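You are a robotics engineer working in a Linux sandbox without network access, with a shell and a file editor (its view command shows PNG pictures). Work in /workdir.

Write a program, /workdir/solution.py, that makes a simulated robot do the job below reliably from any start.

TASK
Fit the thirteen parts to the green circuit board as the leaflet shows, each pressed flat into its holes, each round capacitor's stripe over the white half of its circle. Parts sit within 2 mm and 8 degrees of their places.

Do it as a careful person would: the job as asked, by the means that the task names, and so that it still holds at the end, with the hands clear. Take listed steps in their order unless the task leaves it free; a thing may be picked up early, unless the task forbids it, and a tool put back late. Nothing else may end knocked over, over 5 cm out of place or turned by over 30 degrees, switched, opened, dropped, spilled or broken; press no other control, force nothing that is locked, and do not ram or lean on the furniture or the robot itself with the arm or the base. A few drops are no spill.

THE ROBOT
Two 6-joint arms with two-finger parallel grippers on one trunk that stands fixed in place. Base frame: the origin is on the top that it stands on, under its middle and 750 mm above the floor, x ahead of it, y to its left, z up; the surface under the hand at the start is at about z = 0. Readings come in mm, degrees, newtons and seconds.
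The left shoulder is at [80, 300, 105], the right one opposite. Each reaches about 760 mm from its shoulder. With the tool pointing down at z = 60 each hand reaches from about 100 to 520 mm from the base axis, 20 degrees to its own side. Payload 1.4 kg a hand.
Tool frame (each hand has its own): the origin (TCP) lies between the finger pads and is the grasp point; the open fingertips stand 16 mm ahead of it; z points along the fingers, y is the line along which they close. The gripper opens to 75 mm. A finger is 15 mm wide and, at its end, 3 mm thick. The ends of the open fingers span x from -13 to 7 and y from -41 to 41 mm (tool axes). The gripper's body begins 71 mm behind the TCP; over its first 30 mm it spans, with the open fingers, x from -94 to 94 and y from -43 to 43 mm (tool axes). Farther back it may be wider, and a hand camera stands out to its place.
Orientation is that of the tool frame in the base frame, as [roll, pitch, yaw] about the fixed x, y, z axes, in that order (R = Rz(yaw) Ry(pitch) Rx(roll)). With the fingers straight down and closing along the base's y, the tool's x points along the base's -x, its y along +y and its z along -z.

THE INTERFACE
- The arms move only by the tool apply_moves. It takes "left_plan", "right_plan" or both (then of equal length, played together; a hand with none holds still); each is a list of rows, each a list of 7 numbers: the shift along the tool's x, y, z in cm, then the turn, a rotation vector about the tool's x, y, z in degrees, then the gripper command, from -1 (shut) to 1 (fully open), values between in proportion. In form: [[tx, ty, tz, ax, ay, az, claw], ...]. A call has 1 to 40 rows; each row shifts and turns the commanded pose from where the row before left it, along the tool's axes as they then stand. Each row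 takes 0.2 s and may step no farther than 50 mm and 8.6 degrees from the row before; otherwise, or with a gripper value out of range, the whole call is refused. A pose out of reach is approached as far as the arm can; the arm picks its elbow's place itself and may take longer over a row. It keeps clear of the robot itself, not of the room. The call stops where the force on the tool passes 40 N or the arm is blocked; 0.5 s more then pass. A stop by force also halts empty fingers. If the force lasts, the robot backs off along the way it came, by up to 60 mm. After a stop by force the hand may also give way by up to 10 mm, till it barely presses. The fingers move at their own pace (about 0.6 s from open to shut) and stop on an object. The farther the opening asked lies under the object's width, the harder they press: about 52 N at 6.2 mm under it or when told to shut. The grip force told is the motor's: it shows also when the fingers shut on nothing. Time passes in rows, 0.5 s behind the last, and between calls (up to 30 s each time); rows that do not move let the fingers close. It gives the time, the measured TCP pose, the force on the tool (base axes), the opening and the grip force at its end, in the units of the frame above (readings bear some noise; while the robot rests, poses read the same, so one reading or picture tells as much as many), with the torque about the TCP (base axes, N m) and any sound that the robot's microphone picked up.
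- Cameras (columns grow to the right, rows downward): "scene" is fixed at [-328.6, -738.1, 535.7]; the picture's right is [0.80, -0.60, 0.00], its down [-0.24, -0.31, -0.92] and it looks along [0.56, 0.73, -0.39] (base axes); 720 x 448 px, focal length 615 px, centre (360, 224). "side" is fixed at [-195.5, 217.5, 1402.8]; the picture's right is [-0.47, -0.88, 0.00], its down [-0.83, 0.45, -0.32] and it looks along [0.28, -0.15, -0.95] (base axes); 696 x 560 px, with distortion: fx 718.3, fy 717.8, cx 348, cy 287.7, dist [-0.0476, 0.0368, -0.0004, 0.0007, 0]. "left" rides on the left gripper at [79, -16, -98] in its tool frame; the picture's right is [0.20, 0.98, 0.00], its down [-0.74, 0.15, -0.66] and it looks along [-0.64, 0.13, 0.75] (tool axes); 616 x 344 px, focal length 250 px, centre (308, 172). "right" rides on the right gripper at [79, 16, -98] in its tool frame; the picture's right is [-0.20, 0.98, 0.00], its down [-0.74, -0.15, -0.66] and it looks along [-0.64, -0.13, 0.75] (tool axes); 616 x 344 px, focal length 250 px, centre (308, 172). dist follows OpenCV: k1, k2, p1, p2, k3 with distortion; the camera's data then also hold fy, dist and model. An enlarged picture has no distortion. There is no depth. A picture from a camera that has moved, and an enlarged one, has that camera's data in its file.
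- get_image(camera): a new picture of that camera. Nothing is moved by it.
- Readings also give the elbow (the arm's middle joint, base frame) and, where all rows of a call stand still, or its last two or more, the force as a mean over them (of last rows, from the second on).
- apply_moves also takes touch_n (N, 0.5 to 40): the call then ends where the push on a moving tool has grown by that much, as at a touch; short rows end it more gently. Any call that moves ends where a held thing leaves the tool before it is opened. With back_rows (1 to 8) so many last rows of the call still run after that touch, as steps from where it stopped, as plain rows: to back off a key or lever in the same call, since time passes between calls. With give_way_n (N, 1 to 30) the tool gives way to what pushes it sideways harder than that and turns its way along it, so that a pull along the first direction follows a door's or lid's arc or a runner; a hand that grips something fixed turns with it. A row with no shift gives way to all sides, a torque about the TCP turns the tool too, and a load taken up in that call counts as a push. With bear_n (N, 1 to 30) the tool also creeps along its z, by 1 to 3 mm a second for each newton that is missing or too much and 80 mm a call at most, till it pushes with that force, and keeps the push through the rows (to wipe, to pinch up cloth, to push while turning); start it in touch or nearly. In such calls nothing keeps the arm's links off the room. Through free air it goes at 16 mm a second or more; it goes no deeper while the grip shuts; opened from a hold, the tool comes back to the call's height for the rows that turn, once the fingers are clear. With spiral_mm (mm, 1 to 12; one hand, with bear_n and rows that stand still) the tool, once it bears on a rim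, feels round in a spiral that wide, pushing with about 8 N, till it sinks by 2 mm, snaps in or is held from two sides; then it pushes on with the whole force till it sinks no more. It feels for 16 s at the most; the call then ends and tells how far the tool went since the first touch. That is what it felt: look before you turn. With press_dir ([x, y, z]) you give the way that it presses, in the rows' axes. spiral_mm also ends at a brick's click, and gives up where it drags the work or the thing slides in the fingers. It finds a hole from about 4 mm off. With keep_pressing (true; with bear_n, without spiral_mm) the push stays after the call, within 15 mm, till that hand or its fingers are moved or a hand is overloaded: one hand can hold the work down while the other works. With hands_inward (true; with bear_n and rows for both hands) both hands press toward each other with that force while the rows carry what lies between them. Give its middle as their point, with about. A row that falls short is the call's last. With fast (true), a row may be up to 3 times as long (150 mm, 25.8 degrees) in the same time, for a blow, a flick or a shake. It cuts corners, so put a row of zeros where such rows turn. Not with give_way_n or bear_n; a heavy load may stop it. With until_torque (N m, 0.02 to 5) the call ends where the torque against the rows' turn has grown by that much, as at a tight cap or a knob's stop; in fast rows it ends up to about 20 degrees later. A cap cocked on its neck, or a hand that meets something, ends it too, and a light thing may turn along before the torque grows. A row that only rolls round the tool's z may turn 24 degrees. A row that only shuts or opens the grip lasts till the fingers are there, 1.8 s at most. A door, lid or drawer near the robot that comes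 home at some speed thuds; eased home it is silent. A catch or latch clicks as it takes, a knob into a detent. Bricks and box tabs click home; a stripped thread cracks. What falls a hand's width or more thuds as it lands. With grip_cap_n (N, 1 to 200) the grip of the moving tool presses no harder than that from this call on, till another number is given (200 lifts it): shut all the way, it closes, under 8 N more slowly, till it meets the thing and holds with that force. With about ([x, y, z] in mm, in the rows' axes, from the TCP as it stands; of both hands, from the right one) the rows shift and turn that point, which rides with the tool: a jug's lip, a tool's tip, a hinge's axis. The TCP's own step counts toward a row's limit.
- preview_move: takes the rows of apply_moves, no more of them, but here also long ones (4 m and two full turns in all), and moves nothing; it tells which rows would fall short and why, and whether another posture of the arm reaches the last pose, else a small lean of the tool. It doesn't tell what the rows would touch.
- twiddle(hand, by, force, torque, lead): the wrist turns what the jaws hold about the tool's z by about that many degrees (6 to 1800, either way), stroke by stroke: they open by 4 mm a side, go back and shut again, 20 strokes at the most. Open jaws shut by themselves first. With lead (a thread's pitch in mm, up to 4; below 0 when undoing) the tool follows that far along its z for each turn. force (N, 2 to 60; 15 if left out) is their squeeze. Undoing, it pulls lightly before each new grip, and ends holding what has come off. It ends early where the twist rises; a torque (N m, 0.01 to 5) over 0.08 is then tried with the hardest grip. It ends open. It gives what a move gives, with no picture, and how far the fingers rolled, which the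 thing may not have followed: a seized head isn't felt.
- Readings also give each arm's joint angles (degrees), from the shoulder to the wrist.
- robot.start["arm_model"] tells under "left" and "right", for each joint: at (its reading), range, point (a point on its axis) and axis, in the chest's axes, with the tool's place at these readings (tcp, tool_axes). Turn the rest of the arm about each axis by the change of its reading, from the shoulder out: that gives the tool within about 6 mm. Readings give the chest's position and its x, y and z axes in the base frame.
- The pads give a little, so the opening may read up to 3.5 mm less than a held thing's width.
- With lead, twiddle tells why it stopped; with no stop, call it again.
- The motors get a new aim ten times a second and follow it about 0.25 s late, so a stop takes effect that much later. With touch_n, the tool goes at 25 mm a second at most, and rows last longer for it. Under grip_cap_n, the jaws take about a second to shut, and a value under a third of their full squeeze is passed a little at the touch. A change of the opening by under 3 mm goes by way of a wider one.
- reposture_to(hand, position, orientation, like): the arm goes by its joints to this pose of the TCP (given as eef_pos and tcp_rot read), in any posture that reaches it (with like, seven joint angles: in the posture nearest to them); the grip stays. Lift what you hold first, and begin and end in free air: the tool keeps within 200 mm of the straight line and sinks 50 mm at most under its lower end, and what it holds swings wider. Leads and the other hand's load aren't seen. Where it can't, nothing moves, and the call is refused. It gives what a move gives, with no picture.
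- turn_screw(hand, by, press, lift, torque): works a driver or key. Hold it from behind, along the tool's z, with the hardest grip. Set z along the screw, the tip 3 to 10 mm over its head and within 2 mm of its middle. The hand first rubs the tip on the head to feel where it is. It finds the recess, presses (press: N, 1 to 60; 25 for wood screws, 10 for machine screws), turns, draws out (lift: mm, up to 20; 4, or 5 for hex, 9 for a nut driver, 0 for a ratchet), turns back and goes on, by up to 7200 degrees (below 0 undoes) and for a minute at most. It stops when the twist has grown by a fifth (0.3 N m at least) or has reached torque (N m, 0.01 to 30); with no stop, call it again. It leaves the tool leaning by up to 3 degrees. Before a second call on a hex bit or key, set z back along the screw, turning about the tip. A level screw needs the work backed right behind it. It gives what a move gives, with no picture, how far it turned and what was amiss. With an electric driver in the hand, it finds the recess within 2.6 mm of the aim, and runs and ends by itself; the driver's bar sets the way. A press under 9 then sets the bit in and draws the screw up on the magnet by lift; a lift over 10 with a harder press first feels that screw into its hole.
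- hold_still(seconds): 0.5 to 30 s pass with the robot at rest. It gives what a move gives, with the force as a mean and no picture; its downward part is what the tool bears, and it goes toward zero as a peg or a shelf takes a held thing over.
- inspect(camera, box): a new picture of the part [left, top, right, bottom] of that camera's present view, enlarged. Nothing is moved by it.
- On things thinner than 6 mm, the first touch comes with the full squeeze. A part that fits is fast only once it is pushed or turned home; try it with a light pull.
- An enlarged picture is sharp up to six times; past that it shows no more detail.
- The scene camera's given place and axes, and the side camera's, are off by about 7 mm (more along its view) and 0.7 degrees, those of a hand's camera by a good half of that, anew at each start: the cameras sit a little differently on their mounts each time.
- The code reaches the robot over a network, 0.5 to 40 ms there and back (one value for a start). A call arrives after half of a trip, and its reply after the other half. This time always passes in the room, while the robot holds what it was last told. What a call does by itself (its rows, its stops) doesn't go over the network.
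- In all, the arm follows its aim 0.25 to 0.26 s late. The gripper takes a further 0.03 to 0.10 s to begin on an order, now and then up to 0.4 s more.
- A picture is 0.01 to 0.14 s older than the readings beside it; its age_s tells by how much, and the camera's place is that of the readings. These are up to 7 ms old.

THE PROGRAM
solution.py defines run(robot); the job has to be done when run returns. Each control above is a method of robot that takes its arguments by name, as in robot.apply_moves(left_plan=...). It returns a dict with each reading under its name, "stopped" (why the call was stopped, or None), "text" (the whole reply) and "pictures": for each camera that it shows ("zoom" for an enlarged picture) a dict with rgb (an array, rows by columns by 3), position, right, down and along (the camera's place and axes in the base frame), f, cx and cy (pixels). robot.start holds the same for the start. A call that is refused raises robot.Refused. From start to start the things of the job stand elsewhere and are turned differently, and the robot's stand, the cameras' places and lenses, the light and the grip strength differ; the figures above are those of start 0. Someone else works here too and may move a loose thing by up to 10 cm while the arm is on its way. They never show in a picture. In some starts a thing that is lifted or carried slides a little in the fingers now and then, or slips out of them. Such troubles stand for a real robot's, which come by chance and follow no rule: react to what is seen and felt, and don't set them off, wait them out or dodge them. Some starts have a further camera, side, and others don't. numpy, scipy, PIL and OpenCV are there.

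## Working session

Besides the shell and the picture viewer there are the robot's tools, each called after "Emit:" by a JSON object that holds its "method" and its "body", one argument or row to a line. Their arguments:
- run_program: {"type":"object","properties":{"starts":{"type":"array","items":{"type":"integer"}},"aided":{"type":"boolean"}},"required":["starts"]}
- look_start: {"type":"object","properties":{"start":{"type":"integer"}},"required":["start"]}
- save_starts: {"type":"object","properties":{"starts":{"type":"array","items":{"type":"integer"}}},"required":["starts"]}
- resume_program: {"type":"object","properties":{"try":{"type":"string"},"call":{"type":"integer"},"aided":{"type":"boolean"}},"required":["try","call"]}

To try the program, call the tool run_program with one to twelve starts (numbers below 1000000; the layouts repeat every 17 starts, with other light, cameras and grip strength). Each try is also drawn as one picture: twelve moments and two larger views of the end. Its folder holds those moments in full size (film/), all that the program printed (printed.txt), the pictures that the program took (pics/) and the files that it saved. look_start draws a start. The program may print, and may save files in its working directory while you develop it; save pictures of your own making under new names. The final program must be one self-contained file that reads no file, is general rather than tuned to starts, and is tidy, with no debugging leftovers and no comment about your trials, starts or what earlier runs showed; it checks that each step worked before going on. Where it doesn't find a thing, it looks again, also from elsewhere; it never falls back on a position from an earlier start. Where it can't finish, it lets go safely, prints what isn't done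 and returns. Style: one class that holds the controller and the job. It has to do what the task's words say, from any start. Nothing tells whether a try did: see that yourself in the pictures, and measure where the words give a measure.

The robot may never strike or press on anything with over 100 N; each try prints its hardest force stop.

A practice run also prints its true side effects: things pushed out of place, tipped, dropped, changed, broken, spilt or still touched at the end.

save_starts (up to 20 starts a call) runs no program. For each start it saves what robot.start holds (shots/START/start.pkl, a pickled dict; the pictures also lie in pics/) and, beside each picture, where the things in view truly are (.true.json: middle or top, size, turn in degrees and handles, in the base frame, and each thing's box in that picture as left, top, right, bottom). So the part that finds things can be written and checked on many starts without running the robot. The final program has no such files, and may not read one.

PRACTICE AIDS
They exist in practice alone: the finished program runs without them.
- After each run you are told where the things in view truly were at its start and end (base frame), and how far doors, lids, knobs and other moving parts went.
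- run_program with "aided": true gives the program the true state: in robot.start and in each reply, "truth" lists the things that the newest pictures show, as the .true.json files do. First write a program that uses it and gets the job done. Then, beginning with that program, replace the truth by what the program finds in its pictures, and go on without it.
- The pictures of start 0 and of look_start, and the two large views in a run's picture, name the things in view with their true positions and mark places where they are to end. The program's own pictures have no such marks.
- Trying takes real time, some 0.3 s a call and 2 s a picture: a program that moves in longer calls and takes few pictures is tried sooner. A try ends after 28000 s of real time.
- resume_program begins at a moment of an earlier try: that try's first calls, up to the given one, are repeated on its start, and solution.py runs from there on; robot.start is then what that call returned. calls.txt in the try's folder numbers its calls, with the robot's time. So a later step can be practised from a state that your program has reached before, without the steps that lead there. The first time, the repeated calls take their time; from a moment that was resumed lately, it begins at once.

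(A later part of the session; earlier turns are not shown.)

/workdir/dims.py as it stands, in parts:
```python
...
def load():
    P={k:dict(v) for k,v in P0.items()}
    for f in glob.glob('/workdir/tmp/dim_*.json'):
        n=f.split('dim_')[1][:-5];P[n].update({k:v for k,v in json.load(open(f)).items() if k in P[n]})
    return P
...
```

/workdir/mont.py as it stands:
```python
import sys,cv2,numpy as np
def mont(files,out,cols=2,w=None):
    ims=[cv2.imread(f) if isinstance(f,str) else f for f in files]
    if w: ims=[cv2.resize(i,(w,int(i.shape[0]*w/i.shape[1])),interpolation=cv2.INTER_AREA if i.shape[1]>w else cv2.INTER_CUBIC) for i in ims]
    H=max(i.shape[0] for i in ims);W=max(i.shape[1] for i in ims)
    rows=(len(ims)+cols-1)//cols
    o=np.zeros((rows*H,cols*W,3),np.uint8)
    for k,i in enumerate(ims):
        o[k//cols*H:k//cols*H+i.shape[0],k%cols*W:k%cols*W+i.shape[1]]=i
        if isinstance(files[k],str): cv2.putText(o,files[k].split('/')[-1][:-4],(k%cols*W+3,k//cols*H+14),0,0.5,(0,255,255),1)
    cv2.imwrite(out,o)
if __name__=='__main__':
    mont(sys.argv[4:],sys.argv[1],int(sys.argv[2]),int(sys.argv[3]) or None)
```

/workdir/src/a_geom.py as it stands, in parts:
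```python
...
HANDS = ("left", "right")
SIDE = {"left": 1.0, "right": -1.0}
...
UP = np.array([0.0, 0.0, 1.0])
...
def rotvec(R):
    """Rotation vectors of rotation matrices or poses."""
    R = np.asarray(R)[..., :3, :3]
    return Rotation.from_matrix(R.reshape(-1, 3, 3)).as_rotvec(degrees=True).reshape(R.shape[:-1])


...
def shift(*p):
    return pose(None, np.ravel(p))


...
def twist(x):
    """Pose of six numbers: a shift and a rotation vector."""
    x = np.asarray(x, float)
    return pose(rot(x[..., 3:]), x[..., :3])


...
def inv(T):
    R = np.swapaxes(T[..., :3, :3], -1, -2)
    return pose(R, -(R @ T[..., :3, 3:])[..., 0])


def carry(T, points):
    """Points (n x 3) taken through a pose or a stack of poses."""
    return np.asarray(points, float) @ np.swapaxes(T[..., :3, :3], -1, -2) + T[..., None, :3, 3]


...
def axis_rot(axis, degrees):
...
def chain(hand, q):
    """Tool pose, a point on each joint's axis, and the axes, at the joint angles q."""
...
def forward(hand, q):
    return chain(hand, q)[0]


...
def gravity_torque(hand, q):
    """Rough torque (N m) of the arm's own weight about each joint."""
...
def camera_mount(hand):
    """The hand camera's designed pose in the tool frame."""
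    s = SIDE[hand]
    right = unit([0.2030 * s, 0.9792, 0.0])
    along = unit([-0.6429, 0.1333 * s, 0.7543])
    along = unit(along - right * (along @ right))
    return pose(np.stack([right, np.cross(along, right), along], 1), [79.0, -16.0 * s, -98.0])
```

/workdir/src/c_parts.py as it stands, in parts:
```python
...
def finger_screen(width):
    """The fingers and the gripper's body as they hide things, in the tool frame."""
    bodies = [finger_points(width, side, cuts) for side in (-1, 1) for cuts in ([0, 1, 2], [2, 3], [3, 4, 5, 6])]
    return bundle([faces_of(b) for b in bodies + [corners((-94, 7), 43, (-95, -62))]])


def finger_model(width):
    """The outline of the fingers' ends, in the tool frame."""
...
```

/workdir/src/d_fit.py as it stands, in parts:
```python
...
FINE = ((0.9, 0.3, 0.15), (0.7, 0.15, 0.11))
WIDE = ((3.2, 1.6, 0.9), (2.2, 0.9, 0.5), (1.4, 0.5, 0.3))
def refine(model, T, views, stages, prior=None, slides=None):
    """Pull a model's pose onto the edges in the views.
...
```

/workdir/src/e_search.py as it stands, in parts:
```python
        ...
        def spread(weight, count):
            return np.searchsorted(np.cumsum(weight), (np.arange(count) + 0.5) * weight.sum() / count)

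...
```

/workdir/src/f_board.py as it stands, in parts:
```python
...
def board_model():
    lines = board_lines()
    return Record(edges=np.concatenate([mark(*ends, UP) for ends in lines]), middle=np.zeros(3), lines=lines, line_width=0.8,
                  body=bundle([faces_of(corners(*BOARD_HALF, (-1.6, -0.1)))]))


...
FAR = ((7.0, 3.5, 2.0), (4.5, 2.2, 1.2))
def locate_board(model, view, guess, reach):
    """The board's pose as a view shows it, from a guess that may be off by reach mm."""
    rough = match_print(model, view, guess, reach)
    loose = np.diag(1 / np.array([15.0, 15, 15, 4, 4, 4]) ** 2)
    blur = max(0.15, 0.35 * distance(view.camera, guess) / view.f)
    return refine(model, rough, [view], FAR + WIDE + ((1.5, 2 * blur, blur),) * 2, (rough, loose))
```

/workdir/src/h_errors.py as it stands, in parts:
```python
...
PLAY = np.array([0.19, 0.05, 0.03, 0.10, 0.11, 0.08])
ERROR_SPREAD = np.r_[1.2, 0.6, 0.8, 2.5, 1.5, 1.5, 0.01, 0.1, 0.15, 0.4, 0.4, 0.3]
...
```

Emit:
{"method": "run_program", "body": {
  "starts": [0,4,14,23,27,3],
  "aided": true
}}

```text
start 0: the program ran to its end; ended at 195 s after 160 calls; force stops 0; side effects: none; picture: runs/011_start0/film.png
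truly, at the start (base frame, mm): black mains inlet middle [102.0, 91.0, 8.0], turned -80.0 degrees; yellow film capacitor middle [99.0, 155.0, 5.0], turned -158.0 degrees; blue varistor middle [369.0, -25.0, 4.0], turned -114.0 degrees; mains choke middle [331.0, 337.0, 14.0], turned -103.0 degrees; large black capacitor middle [173.0, 55.0, 18.0], turned -27.0 degrees; silver heat sink middle [112.0, 9.0, 7.0], turned 173.0 degrees; yellow transformer middle [338.0, 73.0, 21.0], turned 179.0 degrees; black heat sink middle [177.0, -85.0, 7.0], turned 135.0 degrees; green terminal block middle [201.0, -139.0, 8.0], turned 62.0 degrees; copper rod coil middle [345.0, -215.0, 7.0], turned -133.0 degrees; small green capacitor middle [374.0, -186.0, 6.0], turned -131.0 degrees; small green capacitor middle [412.0, -289.0, 6.0], turned 53.0 degrees; small green capacitor middle [421.0, -360.0, 6.0], turned 65.0 degrees; small spares box middle [445.0, 299.0, 51.0], turned -91.0 degrees; small spares box middle [448.0, 235.0, 51.0], turned -90.0 degrees; small spares box middle [451.0, 363.0, 51.0], turned -92.0 degrees
truly, at the end (base frame, mm): black mains inlet middle [102.0, 91.0, 8.0], turned -80.0 degrees; yellow film capacitor middle [99.0, 155.0, 5.0], turned -158.0 degrees; blue varistor middle [369.0, -25.0, 4.0], turned -114.0 degrees; large black capacitor middle [173.0, 55.0, 18.0], turned -27.0 degrees; silver heat sink middle [112.0, 9.0, 7.0], turned 173.0 degrees; yellow transformer middle [338.0, 73.0, 21.0], turned 179.0 degrees; black heat sink middle [177.0, -85.0, 7.0], turned 135.0 degrees; green terminal block middle [201.0, -139.0, 8.0], turned 62.0 degrees; copper rod coil middle [345.0, -215.0, 7.0], turned -133.0 degrees; small green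 capacitor middle [374.0, -186.0, 6.0], turned -131.0 degrees; small green capacitor middle [412.0, -289.0, 6.0], turned 53.0 degrees; small green capacitor middle [421.0, -360.0, 6.0], turned 65.0 degrees; small spares box middle [445.0, 299.0, 51.0], turned -91.0 degrees; small spares box middle [451.0, 363.0, 51.0], turned -92.0 degrees; small spares box middle [448.0, 427.0, 51.0], turned -88.0 degrees; small spares box middle [448.0, 235.0, 51.0], turned -90.0 degrees
left -50 [293.98 -71.39  19.14] 0.08202985537353126
left -50 [275.29 -68.26  24.52] 0.5582438517565997
left 78
right 38

start 4: the program ran to its end; ended at 167 s after 155 calls; force stops 0; side effects: none; picture: runs/011_start4/film.png
truly, at the start (base frame, mm): black mains inlet middle [82.0, 627.0, 8.0], turned -133.0 degrees; yellow film capacitor middle [320.0, 818.0, 5.0], turned 108.0 degrees; blue varistor middle [145.0, 747.0, 4.0], turned 81.0 degrees; mains choke middle [301.0, 786.0, 12.0], turned 168.0 degrees; large black capacitor middle [87.0, 781.0, 18.0], turned -8.0 degrees; silver heat sink middle [368.0, 567.0, 7.0], turned -48.0 degrees; yellow transformer middle [339.0, 633.0, 27.0], turned 180.0 degrees; black heat sink middle [132.0, 470.0, 7.0], turned 51.0 degrees; green terminal block middle [427.0, 49.0, 6.0], turned 116.0 degrees; copper rod coil middle [185.0, 403.0, 7.0], turned -52.0 degrees; small green capacitor middle [436.0, 191.0, 6.0], turned -18.0 degrees; small green capacitor middle [266.0, 23.0, 6.0], turned 91.0 degrees; small green capacitor middle [216.0, 15.0, 6.0], turned -165.0 degrees; red-label wall adapter middle [346.0, -189.0, 13.0], turned -87.0 degrees; yellow-ring barrel plug middle [352.0, -113.0, 6.0], turned -94.0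 degrees; burn-in chart middle [609.0, -180.0, 94.0], turned -90.0 degrees
truly, at the end (base frame, mm): black mains inlet middle [82.0, 627.0, 8.0], turned -133.0 degrees; yellow film capacitor middle [320.0, 818.0, 5.0], turned 108.0 degrees; blue varistor middle [145.0, 747.0, 4.0], turned 81.0 degrees; mains choke middle [301.0, 786.0, 12.0], turned 168.0 degrees; large black capacitor middle [87.0, 781.0, 18.0], turned -8.0 degrees; silver heat sink middle [368.0, 567.0, 7.0], turned -48.0 degrees; yellow transformer middle [339.0, 633.0, 27.0], turned 180.0 degrees; black heat sink middle [132.0, 470.0, 7.0], turned 51.0 degrees; green terminal block middle [427.0, 49.0, 6.0], turned 116.0 degrees; copper rod coil middle [185.0, 403.0, 7.0], turned -52.0 degrees; small green capacitor middle [436.0, 191.0, 6.0], turned -18.0 degrees; small green capacitor middle [266.0, 23.0, 6.0], turned 91.0 degrees; small green capacitor middle [216.0, 15.0, 6.0], turned -165.0 degrees; red-label wall adapter middle [346.0, -189.0, 13.0], turned -87.0 degrees; leaflet middle [494.0, 436.0, 133.0], turned -91.0 degrees; yellow-label adapter lead middle [249.0, -81.0, 4.0]
left -50 [ 472.83 -487.29   26.78] 0.018091600935764528
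left -50 [ 469.24 -462.99   31.82] 0.022484784724232414
left 150 [294.9  384.26  32.55] 0.11314953831630124
left 150 [293.05 428.1   35.52] 0.594288716771746
left 150 [ 485.62 -408.28   22.03] 0.03129581702394933
left 150 [ 507.54 -445.33   13.17] 0.02618719160829335
left 38
right 29

start 14: the program ran to its end; ended at 165 s after 147 calls; force stops 0; side effects: none; picture: runs/011_start14/film.png
truly, at the start (base frame, mm): black mains inlet middle [241.0, 196.0, 8.0], turned -8.0 degrees; yellow film capacitor middle [52.0, 99.0, 5.0], turned -138.0 degrees; blue varistor middle [435.0, 61.0, 4.0], turned -84.0 degrees; mains choke middle [298.0, 214.0, 14.0], turned -12.0 degrees; large black capacitor middle [164.0, 38.0, 18.0], turned -58.0 degrees; silver heat sink middle [266.0, 40.0, 21.0], turned 62.0 degrees; yellow transformer middle [76.0, -108.0, 17.0], turned -136.0 degrees; black heat sink middle [231.0, -302.0, 18.0], turned 0.0 degrees; green terminal block middle [127.0, -499.0, 6.0], turned 164.0 degrees; copper rod coil middle [272.0, -372.0, 23.0], turned 18.0 degrees; small green capacitor middle [165.0, -271.0, 6.0], turned -180.0 degrees; small green capacitor middle [147.0, -201.0, 6.0], turned 48.0 degrees; small green capacitor middle [149.0, -132.0, 6.0], turned 121.0 degrees; small spares box middle [448.0, 327.0, 51.0], turned -88.0 degrees; small spares box middle [451.0, 263.0, 51.0], turned -92.0 degrees; small spares box middle [445.0, 327.0, 17.0], turned -90.0 degrees
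truly, at the end (base frame, mm): black mains inlet middle [241.0, 196.0, 8.0], turned -8.0 degrees; yellow film capacitor middle [52.0, 99.0, 5.0], turned -138.0 degrees; blue varistor middle [435.0, 61.0, 4.0], turned -84.0 degrees; mains choke middle [298.0, 214.0, 14.0], turned -12.0 degrees; large black capacitor middle [164.0, 38.0, 18.0], turned -58.0 degrees; silver heat sink middle [266.0, 40.0, 21.0], turned 62.0 degrees; yellow transformer middle [76.0, -108.0, 17.0], turned -136.0 degrees; black heat sink middle [231.0, -302.0, 18.0], turned 0.0 degrees; green terminal block middle [127.0, -499.0, 6.0], turned 164.0 degrees; copper rod coil middle [272.0, -372.0, 23.0], turned 18.0 degrees; small green capacitor middle [165.0, -271.0, 6.0], turned -180.0 degrees; small green capacitor middle [147.0, -201.0, 6.0], turned 48.0 degrees; small green capacitor middle [149.0, -132.0, 6.0], turned 121.0 degrees; small spares box middle [445.0, 391.0, 51.0], turned -89.0 degrees; small spares box middle [448.0, 327.0, 51.0], turned -88.0 degrees; small spares box middle [451.0, 263.0, 51.0], turned -92.0 degrees
left -50 [ 312.66 -233.29  -11.11] 0.10203432079551523
left -50 [ 277.34 -172.55   41.08] 0.6627374939659619
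left -50 [ 563.23 -518.94   -9.07] 0.03199096380558115
left -50 [ 485.93 -439.95   16.14] 0.022159953907528368
left 74
right 27

start 23: the program ran to its end; ended at 191 s after 160 calls; force stops 0; side effects: none; picture: runs/011_start23/film.png
truly, at the start (base frame, mm): black mains inlet middle [229.0, 305.0, 8.0], turned -77.0 degrees; yellow film capacitor middle [36.0, 73.0, 5.0], turned -109.0 degrees; blue varistor middle [372.0, 77.0, 4.0], turned 179.0 degrees; mains choke middle [159.0, -53.0, 14.0], turned -15.0 degrees; large black capacitor middle [101.0, -48.0, 18.0], turned -36.0 degrees; silver heat sink middle [354.0, 308.0, 7.0], turned 69.0 degrees; yellow transformer middle [334.0, 152.0, 27.0], turned -80.0 degrees; black heat sink middle [130.0, -395.0, 7.0], turned 124.0 degrees; green terminal block middle [127.0, 23.0, 6.0], turned 52.0 degrees; copper rod coil middle [134.0, -182.0, 7.0], turned 163.0 degrees; small green capacitor middle [350.0, -10.0, 6.0], turned -148.0 degrees; small green capacitor middle [431.0, -313.0, 6.0], turned -54.0 degrees; small green capacitor middle [115.0, -229.0, 6.0], turned -43.0 degrees; small spares box middle [445.0, 299.0, 51.0], turned -91.0 degrees; small spares box middle [448.0, 235.0, 51.0], turned -90.0 degrees; small spares box middle [451.0, 363.0, 51.0], turned -92.0 degrees
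truly, at the end (base frame, mm): black mains inlet middle [229.0, 305.0, 8.0], turned -77.0 degrees; yellow film capacitor middle [36.0, 73.0, 5.0], turned -109.0 degrees; blue varistor middle [372.0, 77.0, 4.0], turned 179.0 degrees; mains choke middle [159.0, -53.0, 14.0], turned -15.0 degrees; large black capacitor middle [101.0, -48.0, 18.0], turned -36.0 degrees; silver heat sink middle [354.0, 308.0, 7.0], turned 69.0 degrees; yellow transformer middle [334.0, 152.0, 27.0], turned -80.0 degrees; black heat sink middle [130.0, -395.0, 7.0], turned 124.0 degrees; green terminal block middle [127.0, 23.0, 6.0], turned 52.0 degrees; copper rod coil middle [134.0, -182.0, 7.0], turned 163.0 degrees; small green capacitor middle [350.0, -10.0, 6.0], turned -148.0 degrees; small green capacitor middle [431.0, -313.0, 6.0], turned -54.0 degrees; small green capacitor middle [115.0, -229.0, 6.0], turned -43.0 degrees; small spares box middle [445.0, 299.0, 51.0], turned -91.0 degrees; small spares box middle [451.0, 363.0, 51.0], turned -92.0 degrees; small spares box middle [448.0, 427.0, 51.0], turned -88.0 degrees
left -50 [269.33 -60.65  48.78] 0.08590725532465061
left -50 [262.63 -78.78  31.33] 0.6976544671624143
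left 78
right 46

start 27: the program ran to its end; ended at 172 s after 160 calls; force stops 0; side effects: none; picture: runs/011_start27/film.png
truly, at the start (base frame, mm): black mains inlet middle [340.0, 326.0, 8.0], turned -124.0 degrees; yellow film capacitor middle [317.0, 414.0, 19.0], turned -84.0 degrees; blue varistor middle [375.0, 299.0, 4.0], turned 92.0 degrees; mains choke middle [172.0, 559.0, 14.0], turned -29.0 degrees; large black capacitor middle [123.0, 198.0, 18.0], turned -42.0 degrees; silver heat sink middle [183.0, 308.0, 7.0], turned -81.0 degrees; yellow transformer middle [299.0, 571.0, 17.0], turned 75.0 degrees; black heat sink middle [364.0, 140.0, 7.0], turned 43.0 degrees; green terminal block middle [258.0, -214.0, 6.0], turned 73.0 degrees; copper rod coil middle [104.0, 65.0, 7.0], turned 162.0 degrees; small green capacitor middle [62.0, 96.0, 6.0], turned -36.0 degrees; small green capacitor middle [411.0, -91.0, 6.0], turned -53.0 degrees; small green capacitor middle [167.0, 110.0, 6.0], turned 17.0 degrees; yellow-label wall adapter middle [346.0, -304.0, 13.0], turned -94.0 degrees; leaflet middle [505.0, 226.0, 133.0], turned -90.0 degrees; yellow-ring barrel plug middle [352.0, -363.0, 6.0], turned -94.0 degrees
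truly, at the end (base frame, mm): black mains inlet middle [340.0, 326.0, 8.0], turned -124.0 degrees; yellow film capacitor middle [317.0, 414.0, 19.0], turned -84.0 degrees; blue varistor middle [375.0, 299.0, 4.0], turned 92.0 degrees; mains choke middle [172.0, 559.0, 14.0], turned -29.0 degrees; large black capacitor middle [123.0, 198.0, 18.0], turned -42.0 degrees; silver heat sink middle [183.0, 308.0, 7.0], turned -81.0 degrees; yellow transformer middle [299.0, 571.0, 17.0], turned 75.0 degrees; black heat sink middle [364.0, 140.0, 7.0], turned 43.0 degrees; green terminal block middle [258.0, -214.0, 6.0], turned 73.0 degrees; copper rod coil middle [104.0, 65.0, 7.0], turned 162.0 degrees; small green capacitor middle [62.0, 96.0, 6.0], turned -36.0 degrees; small green capacitor middle [411.0, -91.0, 6.0], turned -53.0 degrees; small green capacitor middle [167.0, 110.0, 6.0], turned 17.0 degrees; yellow-label adapter lead middle [249.0, -331.0, 4.0]; yellow-label wall adapter middle [346.0, -304.0, 13.0], turned -94.0 degrees; yellow-ring barrel plug middle [352.0, -363.0, 6.0], turned -94.0 degrees
left -50 [296.   167.14  10.09] 0.07192366110118904
left -50 [282.65 166.11  23.39] 0.7247193903110911
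left 38
right 58

start 3: the program ran to its end; ended at 177 s after 160 calls; force stops 0; side effects: none; picture: runs/011_start3/film.png
truly, at the start (base frame, mm): black mains inlet middle [222.0, 277.0, 8.0], turned -111.0 degrees; yellow film capacitor middle [374.0, 252.0, 5.0], turned 157.0 degrees; blue varistor middle [313.0, 417.0, 18.0], turned 91.0 degrees; mains choke middle [279.0, 539.0, 14.0], turned 66.0 degrees; large black capacitor middle [140.0, 141.0, 18.0], turned -15.0 degrees; silver heat sink middle [120.0, 429.0, 7.0], turned -154.0 degrees; yellow transformer middle [269.0, 274.0, 20.0], turned 91.0 degrees; black heat sink middle [249.0, -224.0, 7.0], turned 11.0 degrees; green terminal block middle [322.0, -23.0, 6.0], turned -7.0 degrees; copper rod coil middle [143.0, 48.0, 7.0], turned -126.0 degrees; small green capacitor middle [157.0, -245.0, 6.0], turned 165.0 degrees; small green capacitor middle [142.0, -26.0, 6.0], turned 4.0 degrees; small green capacitor middle [383.0, -237.0, 6.0], turned -77.0 degrees; yellow-label wall adapter middle [346.0, -354.0, 13.0], turned -94.0 degrees; small spares box middle [448.0, 435.0, 51.0], turned -90.0 degrees; yellow-ring barrel plug middle [352.0, -413.0, 6.0], turned -94.0 degrees
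truly, at the end (base frame, mm): black mains inlet middle [222.0, 277.0, 8.0], turned -111.0 degrees; yellow film capacitor middle [374.0, 252.0, 5.0], turned 157.0 degrees; blue varistor middle [313.0, 417.0, 18.0], turned 91.0 degrees; mains choke middle [279.0, 539.0, 14.0], turned 66.0 degrees; large black capacitor middle [140.0, 141.0, 18.0], turned -15.0 degrees; silver heat sink middle [120.0, 429.0, 7.0], turned -154.0 degrees; yellow transformer middle [269.0, 274.0, 20.0], turned 91.0 degrees; black heat sink middle [249.0, -224.0, 7.0], turned 11.0 degrees; green terminal block middle [322.0, -23.0, 6.0], turned -7.0 degrees; copper rod coil middle [143.0, 48.0, 7.0], turned -126.0 degrees; small green capacitor middle [157.0, -245.0, 6.0], turned 165.0 degrees; small green capacitor middle [142.0, -26.0, 6.0], turned 4.0 degrees; small green capacitor middle [383.0, -237.0, 6.0], turned -77.0 degrees; yellow-label adapter lead middle [249.0, -381.0, 4.0]; yellow-label wall adapter middle [346.0, -354.0, 13.0], turned -94.0 degrees; yellow-ring barrel plug middle [352.0, -413.0, 6.0], turned -94.0 degrees
left -50 [270.36 122.21  16.88] 0.08456304301921001
left -50 [260.19 123.31  21.02] 0.7975852189594643
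left 37
right 57
```

```bash
cd /workdir; export OMP_NUM_THREADS=1; cat > t_cal.py <<'E'
from dev import *
M=board_model();FS=finger_screen(75);out={}
info=np.diag([1/16.]*3+[1/.5**2]*3)
for k in(0,4,14,23,27,3):
    D=pickle.load(open(f'runs/011_start{k}/cal.pkl','rb'));B=D['B'];obs=[];mt={}
    for h in HANDS:
        r=[]
        for v in D['fing']:
            if v.hand!=h:continue
            v.tones=None;v.screens=[];v.camera=camera_mount(h);m=finger_model(v.width)
            f=refine(m,np.eye(4),[v],FAR[1:]+WIDE+FINE,(np.eye(4),info));r.append(np.r_[carry(f.pose,[[0,0,10]])[0]-[0,0,10],rotvec(f.pose),f.support])
        r=np.array(r);print(k,h,np.median(r,0),r.std(0));mt[h]=r
    for v in D['views']:
        v.tones=None;v.screens=[(v.tool,FS)]
        f=locate_board(M,v,B,45)
        if f:obs.append(Record(hand=v.hand,q=v.q,slack=v.slack,cmd=v.cmd,seen=inv(v.camera)@f.pose,spread=f.spread,camera=v.camera,support=f.support,length=f.length,f=v.f,reply=v.reply))
    print(np.sort([o.support for o in obs])[::4]);out[k]=dict(B=B,obs=obs,mt=mt)
pickle.dump(out,open('tmp/cal11.pkl','wb'))
E
python3 t_cal.py
```

```text
0 left [ 2.82 -1.64 -3.61 -0.04 -0.2   1.33  0.32] [0.93 0.43 1.61 0.23 0.28 0.66 0.04]
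0 right [ 3.61 -0.29  0.93  0.17 -0.1   0.38  0.62] [1.91 0.29 1.18 0.58 0.11 0.45 0.19]
[0.45 0.48 0.52 0.54 0.55 0.56 0.58 0.59 0.6  0.62 0.63 0.64 0.66 0.68 0.69 0.73 0.74]
4 left [ 2.93  0.46 -4.27 -0.42 -0.06 -0.54  0.75] [0.11 0.03 0.3  0.11 0.17 0.1  0.04]
4 right [3.09 1.59 2.74 0.27 0.58 0.16 0.8 ] [0.1  0.03 0.05 0.09 0.19 0.1  0.03]
[0.05 0.07 0.17 0.19 0.22 0.51 0.54 0.56 0.57 0.59 0.6  0.61 0.62 0.64 0.66 0.69]
14 left [ 2.14  0.35 -5.73 -0.42 -0.01 -0.36  0.78] [0.14 0.06 0.08 0.21 0.07 0.13 0.03]
14 right [-0.34  1.65  4.88  0.03  0.67 -0.19  0.46] [1.74 1.28 3.   0.33 0.22 0.16 0.16]
[0.18 0.54 0.55 0.56 0.57 0.61 0.63 0.65 0.67 0.68 0.68 0.7  0.7  0.72 0.73 0.77]
23 left [-2.83 -1.25  2.35 -0.06  0.18 -0.08  0.47] [1.79 1.22 2.79 0.27 0.11 0.14 0.14]
23 right [-4.35 -3.03  6.33  0.61  0.13  0.31  0.77] [0.5  0.39 1.11 0.34 0.21 0.06 0.1 ]
[0.17 0.42 0.53 0.54 0.57 0.58 0.6  0.62 0.64 0.65 0.66 0.67 0.68 0.69 0.7  0.72 0.76]
27 left [-1.84  1.2   6.84 -0.58  0.38 -0.1   0.78] [0.1  0.04 0.07 0.1  0.19 0.12 0.06]
27 right [ 1.8  -2.09 -1.88 -0.09 -0.11  0.19  0.25] [1.98 0.93 3.42 0.33 0.51 0.48 0.2 ]
[0.06 0.07 0.1  0.18 0.51 0.54 0.56 0.59 0.6  0.61 0.63 0.67 0.69 0.7  0.73 0.74 0.76]
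3 left [ 1.95  0.89 -2.9  -0.68  0.33 -0.33  0.79] [0.73 0.43 2.68 0.22 0.09 0.16 0.15]
3 right [ 1.22 -1.26  3.51  0.08  0.56  0.32  0.76] [0.18 0.07 0.1  0.25 0.24 0.24 0.06]
[0.06 0.18 0.21 0.58 0.61 0.64 0.66 0.68 0.7  0.71 0.73 0.76 0.78 0.8  0.81 0.83 0.84]
```

```bash
cd /workdir; export OMP_NUM_THREADS=1; cat > t_cal2.py <<'E'
from dev import *
from scipy.optimize import least_squares
O=pickle.load(open('tmp/cal11.pkl','rb'));info=np.diag([1/36.]*3+[1/.45**2]*3)
if 'mt2' not in O[0]:
  for k in O:
    D=pickle.load(open(f'runs/011_start{k}/cal.pkl','rb'));O[k]['mt2']={}
    for h in HANDS:
        V=[v for v in D['fing'] if v.hand==h];m=finger_model(np.mean([v.width for v in V]));t=time.time()
        for v in V:v.tones=None;v.screens=[];v.camera=camera_mount(h)
        fs=[refine(m,shift(camera_mount(h)[:3,:3]@d),V,WIDE+FINE[:1],(np.eye(4),info)) for d in np.stack(np.meshgrid([-3,3],[-3,3],[-5,0,5]),-1).reshape(-1,3)]
        f=max(fs,key=lambda f:f.support);f=refine(m,f.pose,V,FINE,(np.eye(4),info));O[k]['mt2'][h]=f
        print(k,h,carry(f.pose,[[0,0,10]])[0]-[0,0,10],rotvec(f.pose),round(f.support,2),sum(g.support>.9*f.support for g in fs),np.sqrt(np.diag(f.spread)),round(time.time()-t,1))
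  pickle.dump(O,open('tmp/cal11.pkl','wb'))
def fit(k,tau=gravity_torque,play=PLAY,mean=np.zeros(12),sig=ERROR_SPREAD,noise=(.3,.08),sub=None,x0=None):
    D=O[k];S={}
    for h in HANDS:
        ob=[o for o in D['obs'] if o.hand==h and o.support>.4]
        if sub:ob=ob[sub]
        W=[]
        for o in ob:
            R=o.camera[:3,:3].T;K=np.kron(np.eye(2),R);C=K@o.spread@K.T*2+np.diag([noise[0]**2]*3+[noise[1]**2]*3)
            W.append(np.linalg.inv(np.linalg.cholesky(C)))
        q=np.array([o.q for o in ob]);S[h]=(q,tau(h,q),np.array([o.slack for o in ob]),np.array([o.seen for o in ob]),np.array(W))
    def errs(x):
        B=D['B']@twist(x[:6]);out=[]
        for i,h in enumerate(HANDS):
            p=x[6+18*i:24+18*i];q,t,s,seen,W=S[h]
            C=forward(h,q+p[:6]+p[6:12]*t+play*s)@camera_mount(h)@twist(p[12:]);P=inv(C)@B
            out.append(np.c_[P[:,:3,3]-seen[:,:3,3],rotvec(P@inv(seen))])
        return out
    sg=np.r_[30,30,5,.3,.3,5,np.tile(np.r_[sig,4,4,4,.4,.4,.4],2)];mu=np.r_[np.zeros(6),np.tile(np.r_[mean,np.zeros(6)],2)]
    def res(x):return np.concatenate([np.einsum('nij,nj->ni',S[h][4],e).ravel() for h,e in zip(HANDS,errs(x))]+[(x-mu)/sg])
    r=least_squares(res,mu if x0 is None else x0,loss='soft_l1',f_scale=2);return r,errs(r.x),S
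if __name__=='__main__':
  for k in O:
    r,E,S=fit(k);B=O[k]['B']@twist(r.x[:6]);print('start',k,B[:3,3],rotvec(B),'cost',round(r.cost),len(r.fun))
    for i,h in enumerate(HANDS):
        p=r.x[6+18*i:24+18*i];C=camera_mount(h)@twist(p[12:]);Cf=inv(O[k]['mt2'][h].pose)@camera_mount(h)
        D=Cf@inv(C);print(' ',p[:12],'| fing-board',carry(D,[[0,0,10]])[0]-[0,0,10],rotvec(D),'| rms',np.sqrt((E[i]**2).mean(0)))
E
python3 t_cal2.py
```

```text
0 left [ 6.31 -2.31 -0.21] [-0.44  0.63 -0.25] 0.75 2 [0.04 0.02 0.03 0.07 0.09 0.07] 0.8
0 right [ 5.09 -0.2   1.08] [ 0.53 -0.22  0.51] 0.74 2 [0.04 0.02 0.04 0.06 0.08 0.07] 0.8
4 left [ 2.98  0.45 -4.29] [-0.58 -0.08 -0.69] 0.74 3 [0.04 0.02 0.04 0.06 0.09 0.07] 0.7
4 right [3.15 1.62 2.79] [0.34 0.69 0.2 ] 0.8 2 [0.04 0.02 0.04 0.06 0.08 0.07] 0.6
14 left [ 2.09  0.3  -5.63] [-0.63 -0.12 -0.53] 0.75 3 [0.04 0.02 0.03 0.06 0.08 0.07] 0.3
14 right [ 3.48  4.41 -1.16] [ 0.47  0.04 -0.04] 0.71 2 [0.04 0.03 0.04 0.07 0.1  0.08] 0.3
23 left [ 1.21 -4.23 -4.38] [-0.04  0.02 -0.52] 0.79 5 [0.04 0.02 0.03 0.06 0.09 0.07] 0.4
23 right [-4.39 -3.02  6.4 ] [0.72 0.09 0.38] 0.74 4 [0.04 0.02 0.04 0.05 0.08 0.06] 0.4
27 left [-1.77  1.16  6.86] [-0.67  0.51 -0.21] 0.74 1 [0.04 0.02 0.04 0.06 0.08 0.06] 0.4
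27 right [ 3.05 -3.94  1.77] [0.73 0.67 0.98] 0.71 2 [0.04 0.02 0.04 0.06 0.08 0.07] 0.4
3 left [ 1.97  0.88 -2.88] [-0.72  0.35 -0.38] 0.81 3 [0.04 0.02 0.03 0.05 0.08 0.06] 0.4
3 right [ 1.27 -1.21  3.63] [0.3  0.7  0.53] 0.72 3 [0.04 0.02 0.04 0.06 0.08 0.07] 0.4
start 0 [278.23 -65.7   20.11] [ -0.63   0.64 -89.12] cost 577 450
  [-0.66  0.13 -0.94  0.48  0.54 -0.27 -0.    0.06  0.17  0.17  0.86  0.47] | fing-board [-1.52 -0.02  0.78] [ 0.39 -0.31  0.27] | rms [1.03 1.05 0.77 0.16 0.18 0.2 ]
  [ 1.01 -0.09 -0.68 -1.94  0.55  0.64  0.    0.08  0.15  0.14  0.75 -0.02] | fing-board [-0.96  0.32 -0.12] [-0.71 -0.13 -0.54] | rms [0.95 0.6  0.52 0.12 0.19 0.13]
start 4 [272.55 423.64  21.94] [ -0.79   0.7  -90.43] cost 231 312
  [-0.01 -0.11 -0.87  0.88 -1.6   2.23  0.    0.09  0.14  0.29  1.24  0.04] | fing-board [-1.34  0.3   1.03] [ 0.51 -0.26  0.79] | rms [0.68 0.39 0.45 0.13 0.16 0.13]
  [-0.07 -0.23  0.82  1.44  1.02 -1.83 -0.    0.04 -0.02  0.38  0.75  0.25] | fing-board [-1.81  0.75  1.92] [-0.41 -0.06 -0.14] | rms [0.84 0.85 0.87 0.11 0.11 0.1 ]
start 14 [ 275.7  -169.89   15.76] [ -1.39   1.06 -89.6 ] cost 1220 402
  [-0.8   0.38  0.55 -1.1  -1.76 -1.65 -0.    0.12  0.07  0.37  0.97  0.16] | fing-board [-1.51  0.11  1.6 ] [ 0.7  -0.14  0.41] | rms [2.39 1.85 1.75 0.27 0.3  0.32]
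  [ 0.46  0.05  0.44 -2.05  0.36  0.13 -0.    0.12  0.16  0.42  1.65  0.16] | fing-board [-1.28 -0.04  0.82] [-0.26 -0.41 -0.05] | rms [1.01 0.99 0.72 0.27 0.2  0.25]
start 23 [269.52 -66.32  21.07] [ -0.74   0.72 -89.14] cost 576 426
  [-0.83 -0.59 -0.09  2.32 -0.67  1.19 -0.    0.12  0.18  0.03  1.06  0.1 ] | fing-board [-1.63  0.14  2.99] [ 0.46 -0.2   0.69] | rms [1.41 1.11 0.73 0.16 0.19 0.24]
  [ 0.76 -0.05 -0.72  0.06 -0.38 -0.07 -0.    0.11  0.2   0.16  0.86 -0.1 ] | fing-board [-1.6   0.05  2.28] [-0.64 -0.16 -0.34] | rms [0.63 0.56 0.59 0.13 0.2  0.13]
start 27 [270.15 176.2   18.81] [ -1.1    0.87 -90.32] cost 914 372
  [-0.18  0.69 -0.29  0.1  -1.76  2.35 -0.    0.07  0.14  0.4   0.75  0.09] | fing-board [-2.46 -0.11  2.62] [ 0.51 -0.14  0.35] | rms [0.73 0.97 0.91 0.33 0.33 0.22]
  [-0.13  0.13 -0.62  0.54 -0.69 -5.18 -0.    0.05  0.3   0.04  2.06  0.17] | fing-board [-1.28 -1.59  2.98] [-0.45 -0.37 -0.67] | rms [2.05 0.95 1.6  0.2  0.34 0.35]
start 3 [271.41 140.98  19.07] [ -0.73   0.71 -87.91] cost 621 396
  [-1.91  0.07  0.02  1.19  0.5  -2.72  0.    0.05  0.17  0.28  1.21  0.12] | fing-board [-1.58 -0.3   0.5 ] [ 0.55 -0.21  0.23] | rms [0.55 0.64 0.63 0.19 0.22 0.13]
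  [ 1.68  0.18 -1.29 -3.12 -0.01  3.47  0.    0.05  0.23  0.41  0.51 -0.01] | fing-board [-0.93  0.64 -0.19] [-0.51 -0.16 -0.67] | rms [1.51 1.17 0.89 0.21 0.22 0.32]
```

```bash
cd /workdir; export OMP_NUM_THREADS=1; cat > t_cal3.py <<'E'
from dev import *
import dev
O=pickle.load(open('tmp/cal11.pkl','rb'))
def skew(v): return np.cross(np.eye(3),v[...,None,:])
def unit_torques(h,q):
    "torque about each joint of first moments attached to links"
    T,P,A=chain(h,q);out={}
    g=lambda vec,upto:np.concatenate([(np.cross(vec[:,None],-UP)*A).sum(-1)[:,:upto],np.zeros((len(q),6-upto))],1)
    def mass(c,upto): return np.concatenate([(np.cross(c[:,None]-P,-UP)*A).sum(-1)[:,:upto],np.zeros((len(q),6-upto))],1)*9.81e-3
    out['upper']=mass((P[:,1]+P[:,2])/2,2);out['fore']=mass((P[:,2]+P[:,3])/2,3);out['pitch']=mass((P[:,3]+P[:,4])/2,4);out['wrist']=mass(P[:,4],5)
    for i,n in enumerate('xyz'):out['t'+n]=g(T[:,:3,i],6)*.981
    R2=axis_rot(2,-SIDE[h]*q[:,0])@axis_rot(1,q[:,1]+q[:,2]-90);out['forez']=g(R2[...,2],3)*.981
    return out
def solve(k,extra,noise=(.3,.08),verbose=False,minsup=.5):
    D=O[k];B=D['B'].copy();par={};data={}
    for h in HANDS:
        ob=[o for o in D['obs'] if o.hand==h and o.support>minsup];W=[]
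        for o in ob:
            K=np.kron(np.eye(2),o.camera[:3,:3].T);W.append(np.linalg.inv(np.linalg.cholesky(K@o.spread@K.T*2+np.diag([noise[0]**2]*3+[noise[1]**2]*3))))
        q=np.array([o.q for o in ob]);tau=gravity_torque(h,q);sl=np.array([o.slack for o in ob]);F=[]
        e=np.eye(6)
        for j in range(6):F.append((f'off{j}',2.,e[j]+0*q))
        for j in range(1,6):F.append((f'flex{j}',1.,e[j]*tau))
        if 'play' in extra:
            for j in range(6):F.append((f'play{j}',.2,e[j]*sl))
        if 'gplay' in extra:
            for j in range(1,6):F.append((f'gplay{j}',.3,e[j]*np.tanh(tau/.1)))
        if 'scale' in extra:
            for j in range(6):F.append((f'scale{j}',1,e[j]*(q-q.mean(0))/100))
        if 'sin' in extra:
            for j in range(6):F+=[(f'sin{j}',1,e[j]*np.sin(np.radians(q))),(f'cos{j}',1,e[j]*np.cos(np.radians(q)))]
        if 'sin2' in extra:
            for j in range(6):F+=[(f'sinb{j}',.5,e[j]*np.sin(np.radians(2*q))),(f'cosb{j}',.5,e[j]*np.cos(np.radians(2*q)))]
        if 'mass' in extra:
            for n,u in unit_torques(h,q).items():
                for j in range(1,6):
                    if np.abs(u[:,j]).max()>1e-3:F.append((f'{n}{j}',.5,e[j]*u))
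        if 'lagd' in extra:
            d=q-np.array([o.cmd for o in ob])
            for j in range(6):F.append((f'lagd{j}',.3,e[j]*d))
        names=[f[0] for f in F]+['mx','my','mz','mrx','mry','mrz']+['bx','by','bz','brx','bry']+['f']
        sig=[f[1] for f in F]+[4,4,4,.4,.4,.4]+([3,3,3,1,1] if 'base' in extra else [1e-3]*5)+[1 if 'f' in extra else 1e-4]
        data[h]=Record(q=q,sl=sl,F=np.array([f[2] for f in F]),W=np.array(W),seen=np.array([o.seen for o in ob]),names=names,sig=np.array(sig),x=np.zeros(len(sig)),ob=ob)
    def err(h,x,xb):
        d=data[h];n=len(d.F);foot=shift(60,300*SIDE[h],0)
        C=foot@twist(np.r_[x[n+6:n+11],0])@inv(foot)@forward(h,d.q+np.tensordot(x[:n],d.F,1)+PLAY*d.sl)@camera_mount(h)@twist(x[n:n+6]);P=inv(C)@B@twist(xb)
        return np.c_[P[:,:3,3]*[1+x[-1]/100,1+x[-1]/100,1]/(1+x[-1]/100)-d.seen[:,:3,3],rotvec(P@inv(d.seen))]
    xb=np.zeros(6);sb=np.array([30,30,5,.3,.3,5]);N=[len(data[h].x) for h in HANDS]
    for it in range(6):
        Hs=np.diag(1/np.r_[sb,data['left'].sig,data['right'].sig]**2);x=np.r_[xb,data['left'].x,data['right'].x];g=-Hs@x;cost=x@Hs@x;Es=[]
        for i,h in enumerate(HANDS):
            d=data[h];e=err(h,d.x,xb);w=lambda E:np.einsum('nij,nj->ni',d.W,E).ravel();r=w(e);J=np.zeros((len(r),len(x)));Es.append(e)
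            for j in range(6):J[:,j]=(w(err(h,d.x,xb+np.eye(6)[j]*.01))-r)/.01
            for j in range(N[i]):J[:,6+i*N[0]+j]=(w(err(h,d.x+np.eye(N[i])[j]*.01,xb))-r)/.01
            ww=1/(1+r**2/9) if it>1 else np.ones(len(r));Hs=Hs+(J.T*ww)@J;g-=J.T@(ww*r);cost+=(9*np.log(1+r**2/9)).sum()
        x=x+np.linalg.solve(Hs,g);xb=x[:6];data['left'].x=x[6:6+N[0]];data['right'].x=x[6+N[0]:]
    ev=cost+np.linalg.slogdet(Hs)[1]+2*np.log(np.r_[sb,data['left'].sig,data['right'].sig]).sum()
    return Record(cost=cost,ev=ev,E=Es,data=data,B=B@twist(xb))
if __name__=='__main__':
  for extra in([],['play'],['gplay'],['scale'],['sin'],['mass'],['lagd'],['base'],['f']):
    R=[solve(k,extra) for k in O];E=np.concatenate([e for r in R for e in r.E]);print(extra,[round(r.ev) for r in R],round(sum(r.cost for r in R)),E.size,np.median(np.abs(E),0)*1.48)
E
python3 t_cal3.py
```

```text
[] [1173, 695, 2223, 1332, 1723, 1391] 6801 2034 [0.75 0.71 0.73 0.17 0.17 0.16]
['play'] [1097, 690, 1824, 1334, 1612, 1359] 5777 2034 [0.63 0.56 0.63 0.15 0.17 0.15]
['gplay'] [916, 656, 2111, 1111, 1706, 1264] 5855 2034 [0.62 0.58 0.61 0.16 0.15 0.14]
['scale'] [1165, 696, 2068, 1344, 1692, 1378] 6278 2034 [0.63 0.69 0.7  0.16 0.17 0.15]
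['sin'] [1088, 707, 2091, 1293, 1683, 1353] 5776 2034 [0.63 0.56 0.64 0.15 0.16 0.15]
['mass'] [1201, 719, 2120, 1368, 1637, 1312] 5853 2034 [0.62 0.64 0.69 0.15 0.16 0.15]
['lagd'] [1138, 715, 1740, 1365, 1480, 1366] 5613 2034 [0.67 0.65 0.64 0.14 0.17 0.14]
['base'] [1156, 681, 2217, 1171, 1597, 1266] 6199 2034 [0.72 0.66 0.64 0.15 0.16 0.15]
['f'] [1180, 699, 2219, 1333, 1728, 1395] 6774 2034 [0.75 0.71 0.71 0.17 0.17 0.16]
```

```bash
cd /workdir; export OMP_NUM_THREADS=1; cat > t_cal4.py <<'E'
from t_cal3 import *
R={k:solve(k,['play','gplay','lagd','base']) for k in O};E=np.concatenate([e for r in R.values() for e in r.E]);print([round(r.ev) for r in R.values()],np.median(np.abs(E),0)*1.48)
X=np.array([r.data[h].x for r in R.values() for h in HANDS]);N=R[0].data['left'].names
for j,n in enumerate(N):print(n,X[::2,j].mean().round(2),X[1::2,j].mean().round(2),X[:,j].std().round(2),end=' | ')
print()
r=R[14];d=r.data['left']
for o,e in zip(d.ob,r.E[0]):print(o.q.round(),(o.q-o.cmd).round(1),e.round(1),round(o.support,2))
E
python3 t_cal4.py
```

```text
[812, 621, 1421, 921, 1127, 1015] [0.46 0.37 0.47 0.11 0.1  0.1 ]
off0 -0.71 0.65 0.86 | off1 0.1 -0.08 0.43 | off2 0.34 -0.06 0.56 | off3 0.51 -0.94 1.5 | off4 -0.76 0.2 0.9 | off5 0.26 -0.53 2.45 | flex1 0.05 0.05 0.02 | flex2 -0.0 0.1 0.1 | flex3 0.33 0.3 0.12 | flex4 0.7 0.39 0.42 | flex5 0.02 0.11 0.18 | play0 -0.13 -0.11 0.06 | play1 -0.08 -0.05 0.06 | play2 -0.07 -0.08 0.04 | play3 -0.1 -0.15 0.08 | play4 -0.12 -0.14 0.1 | play5 -0.14 -0.02 0.13 | gplay1 0.27 0.18 0.15 | gplay2 0.01 -0.0 0.01 | gplay3 0.17 0.04 0.08 | gplay4 0.09 0.08 0.07 | gplay5 0.02 0.09 0.16 | lagd0 0.18 0.16 0.12 | lagd1 0.1 0.07 0.06 | lagd2 0.05 0.06 0.05 | lagd3 0.1 0.13 0.11 | lagd4 0.13 0.18 0.13 | lagd5 0.21 0.1 0.15 | mx 0.6 0.18 2.1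 | my 0.06 2.26 2.03 | mz 0.87 -2.1 4.35 | mrx 0.01 -0.13 0.34 | mry -0.0 0.05 0.22 | mrz -0.03 0.01 0.13 | bx 0.38 -0.36 0.42 | by 0.43 -0.5 1.25 | bz -0.58 -0.14 0.52 | brx 0.05 0.02 0.07 | bry -1.03 -0.66 0.43 | f -0.0 -0.0 0.0 | 
[ 18.  -7. 110.  66.  49.  12.] [-0.2 -0.4  1.2  0.5  1.3 -1. ] [ 3.   0.3 -0.4 -0.   0.3  0. ] 0.56
[ 57. -18. 110.  42.  61.   8.] [-0.2  0.8 -0.4  1.1 -0.7  0.8] [-0.1  0.7  0.1 -0.1  0.1  0.1] 0.64
[ 39.  -7. 103.  59.  89.  -2.] [ 0.4 -0.5  1.2 -0.9 -0.7  0.9] [-0.9 -0.3 -2.   0.1 -0.1 -0.1] 0.57
[69. 21. 67. 60. 72. 23.] [ 0.1 -1.4  2.  -0.8  1.1 -0.9] [ 0.  -0.1  0.2 -0.  -0.  -0. ] 0.68
[35. 31. 61. 77. 45. 34.] [ 0.3 -0.8  0.7 -1.2  1.4 -0.6] [-0.   1.  -1.1 -0.1 -0.2  0.1] 0.69
[ 40. -21. 102.  74.  35.  63.] [-0.5  0.1 -0.4  0.6  1.1 -1.5] [-0.1 -1.9 -1.1  0.2  0.1 -0.2] 0.66
[26.  6. 87. 72. 41. 88.] [ 0.3 -1.   2.4  0.  -0.9 -1.1] [ 1.2  0.7  0.9 -0.1  0.1  0.2] 0.71
[55.  2. 66. 72. 77. 91.] [-0.1  0.6  1.1  0.3 -0.8 -0.8] [-0.4 -0.9 -1.   0.2  0.  -0. ] 0.75
[ 56. -40.  98.  79.  83.  62.] [ 0.9  0.  -0.6 -0.7  0.2  2.1] [-2.7  1.  -0.4  0.1  0.1 -0.2] 0.59
[ 24. -44. 135.  43.  41.  99.] [ 0.7 -0.2 -0.6  1.2  1.6 -0.9] [ 0.7  0.1 -0.6 -0.   0.1  0.1] 0.63
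[ 68. -41. 118.  15.  70.  80.] [ 0.6 -0.5  1.7  1.   0.4  1.1] [-1.4 -0.2  1.8  0.2 -0.2  0.2] 0.7
[ 55. -23. 138.  -8.  71.  91.] [ 1.1 -1.3 -0.   1.6  0.1 -0.8] [-0.2 -1.1  0.3  0.2 -0.1  0.1] 0.68
[ 49.   3. 116.  15.  65.  91.] [ 0.7 -0.9  1.5 -1.2  1.2  0.5] [-0.5 -0.1  0.2  0.1 -0.  -0.2] 0.7
[35. -9. 91. 14. 26. 93.] [ 0.6  0.   2.1 -1.4  1.1 -0.7] [ 1.3 -0.  -0.1 -0.   0.1 -0. ] 0.74
[ 28. -34. 138.  13.  34.  47.] [ 0.5  0.5 -1.2  1.2 -0.8  1. ] [-0.1  0.4  0.3 -0.2  0.2 -0.1] 0.61
[ 96. -38. 115.  59.  75.  12.] [ 0.3 -0.2 -0.3 -1.7 -0.4  1.5] [-1.4 -0.1 -1.9  0.   0.3 -0.2] 0.55
[ 33.  24.  82.  79.  34. -37.] [ 0.3 -1.1  1.4 -0.7  1.3  0.8] [-1.8 -0.1 -0.1 -0.1 -0.1  0. ] 0.55
[ 45.  11.  95.  58.  49. -57.] [-0.2  1.1 -0.3  0.1 -1.   1.2] [ 0.7  1.1 -1.3  0.1  0.2  0.4] 0.55
[ 14. -22. 124.  19.  46. -87.] [ 0.6 -0.  -0.1  1.   1.1  1.1] [ 0.4  0.4  0.4 -0.1  0.   0.1] 0.57
[ 50.  -3. 125.  -8.  72. -89.] [ 0.4 -0.8 -0.4  0.9 -0.  -0.8] [-1.   0.3 -1.1 -0.1  0.  -0.1] 0.66
[ 41. -25. 163. -41.  54. -95.] [ 1.   0.7 -0.7  1.3  1.4  0.9] [-0.  -0.1 -0.2  0.2  0.1 -0.1] 0.56
[ 79. -48. 141.  13. 126. -55.] [ 0.1 -0.3  2.  -1.8 -0.9 -1.1] [-0.9  0.9  0.3 -0.1 -0.1 -0. ] 0.62
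[ 80.  18. 123. -29. 140. -56.] [ 0.9 -0.3  1.   1.4  1.   1.3] [ 0.6  0.1 -0.8  0.2 -0.2  0.2] 0.68
[ 59. -23. 103.  39. 101. -64.] [ 0.3 -0.5  2.  -2.   0.7  0.8] [ 4.2  1.6  4.1 -0.3  0.6  0.2] 0.7
[ 63. -49. 116.  53.  89. -94.] [ 0.2 -0.4  0.1 -1.5  1.1  1.6] [-0.9 -0.5  0.1  0.1  0.  -0.5] 0.65
[  26.  -26.  123.   44.   84. -105.] [ 0.3 -0.4  0.   0.7  0.6  0.9] [-0.6 -0.2 -0.1  0.   0.   0. ] 0.54
[   5.  -26.  106.   65.   39. -106.] [ 0.4  0.   1.8 -1.2  1.2  0.7] [ 1.  -3.3 -2.5  0.4  0.   0.1] 0.58
[  52.    5.   56.   70.   86. -101.] [-0.6 -1.9  3.6 -2.3 -1.4 -0.9] [-1.4  2.7  2.3 -0.4 -0.1 -0.2] 0.73
[  76.   -5.   91.   70.   99. -102.] [ 0.3  0.9 -0.  -0.4 -0.8  0.7] [ 0.1 -0.6  0.2 -0.1  0.2 -0.2] 0.72
[ 69. -21. 114.  49. 140. -29.] [ 0.8  0.7 -0.5  0.8 -1.2 -0.7] [ 0.3 -0.9 -1.   0.  -0.2  0.2] 0.67
[100. -37. 114.  75. 140.  14.] [-0.7 -0.2  1.8 -1.8 -1.3 -1.7] [ 2.3  0.9 -0.9  0.   0.1  0.4] 0.54
[ 75.  12.  57.  48. 119. 107.] [-0.1  1.3 -0.5  1.2 -1.1 -1. ] [ 0.7 -0.3  0.8  0.  -0.2  0.1] 0.77
[ 61.  -3. 150. -57.  93.  99.] [ 0.6  0.5 -0.8  2.4  0.8  0.8] [ 1.7  0.   0.6 -0.2  0.2  0.2] 0.68
```

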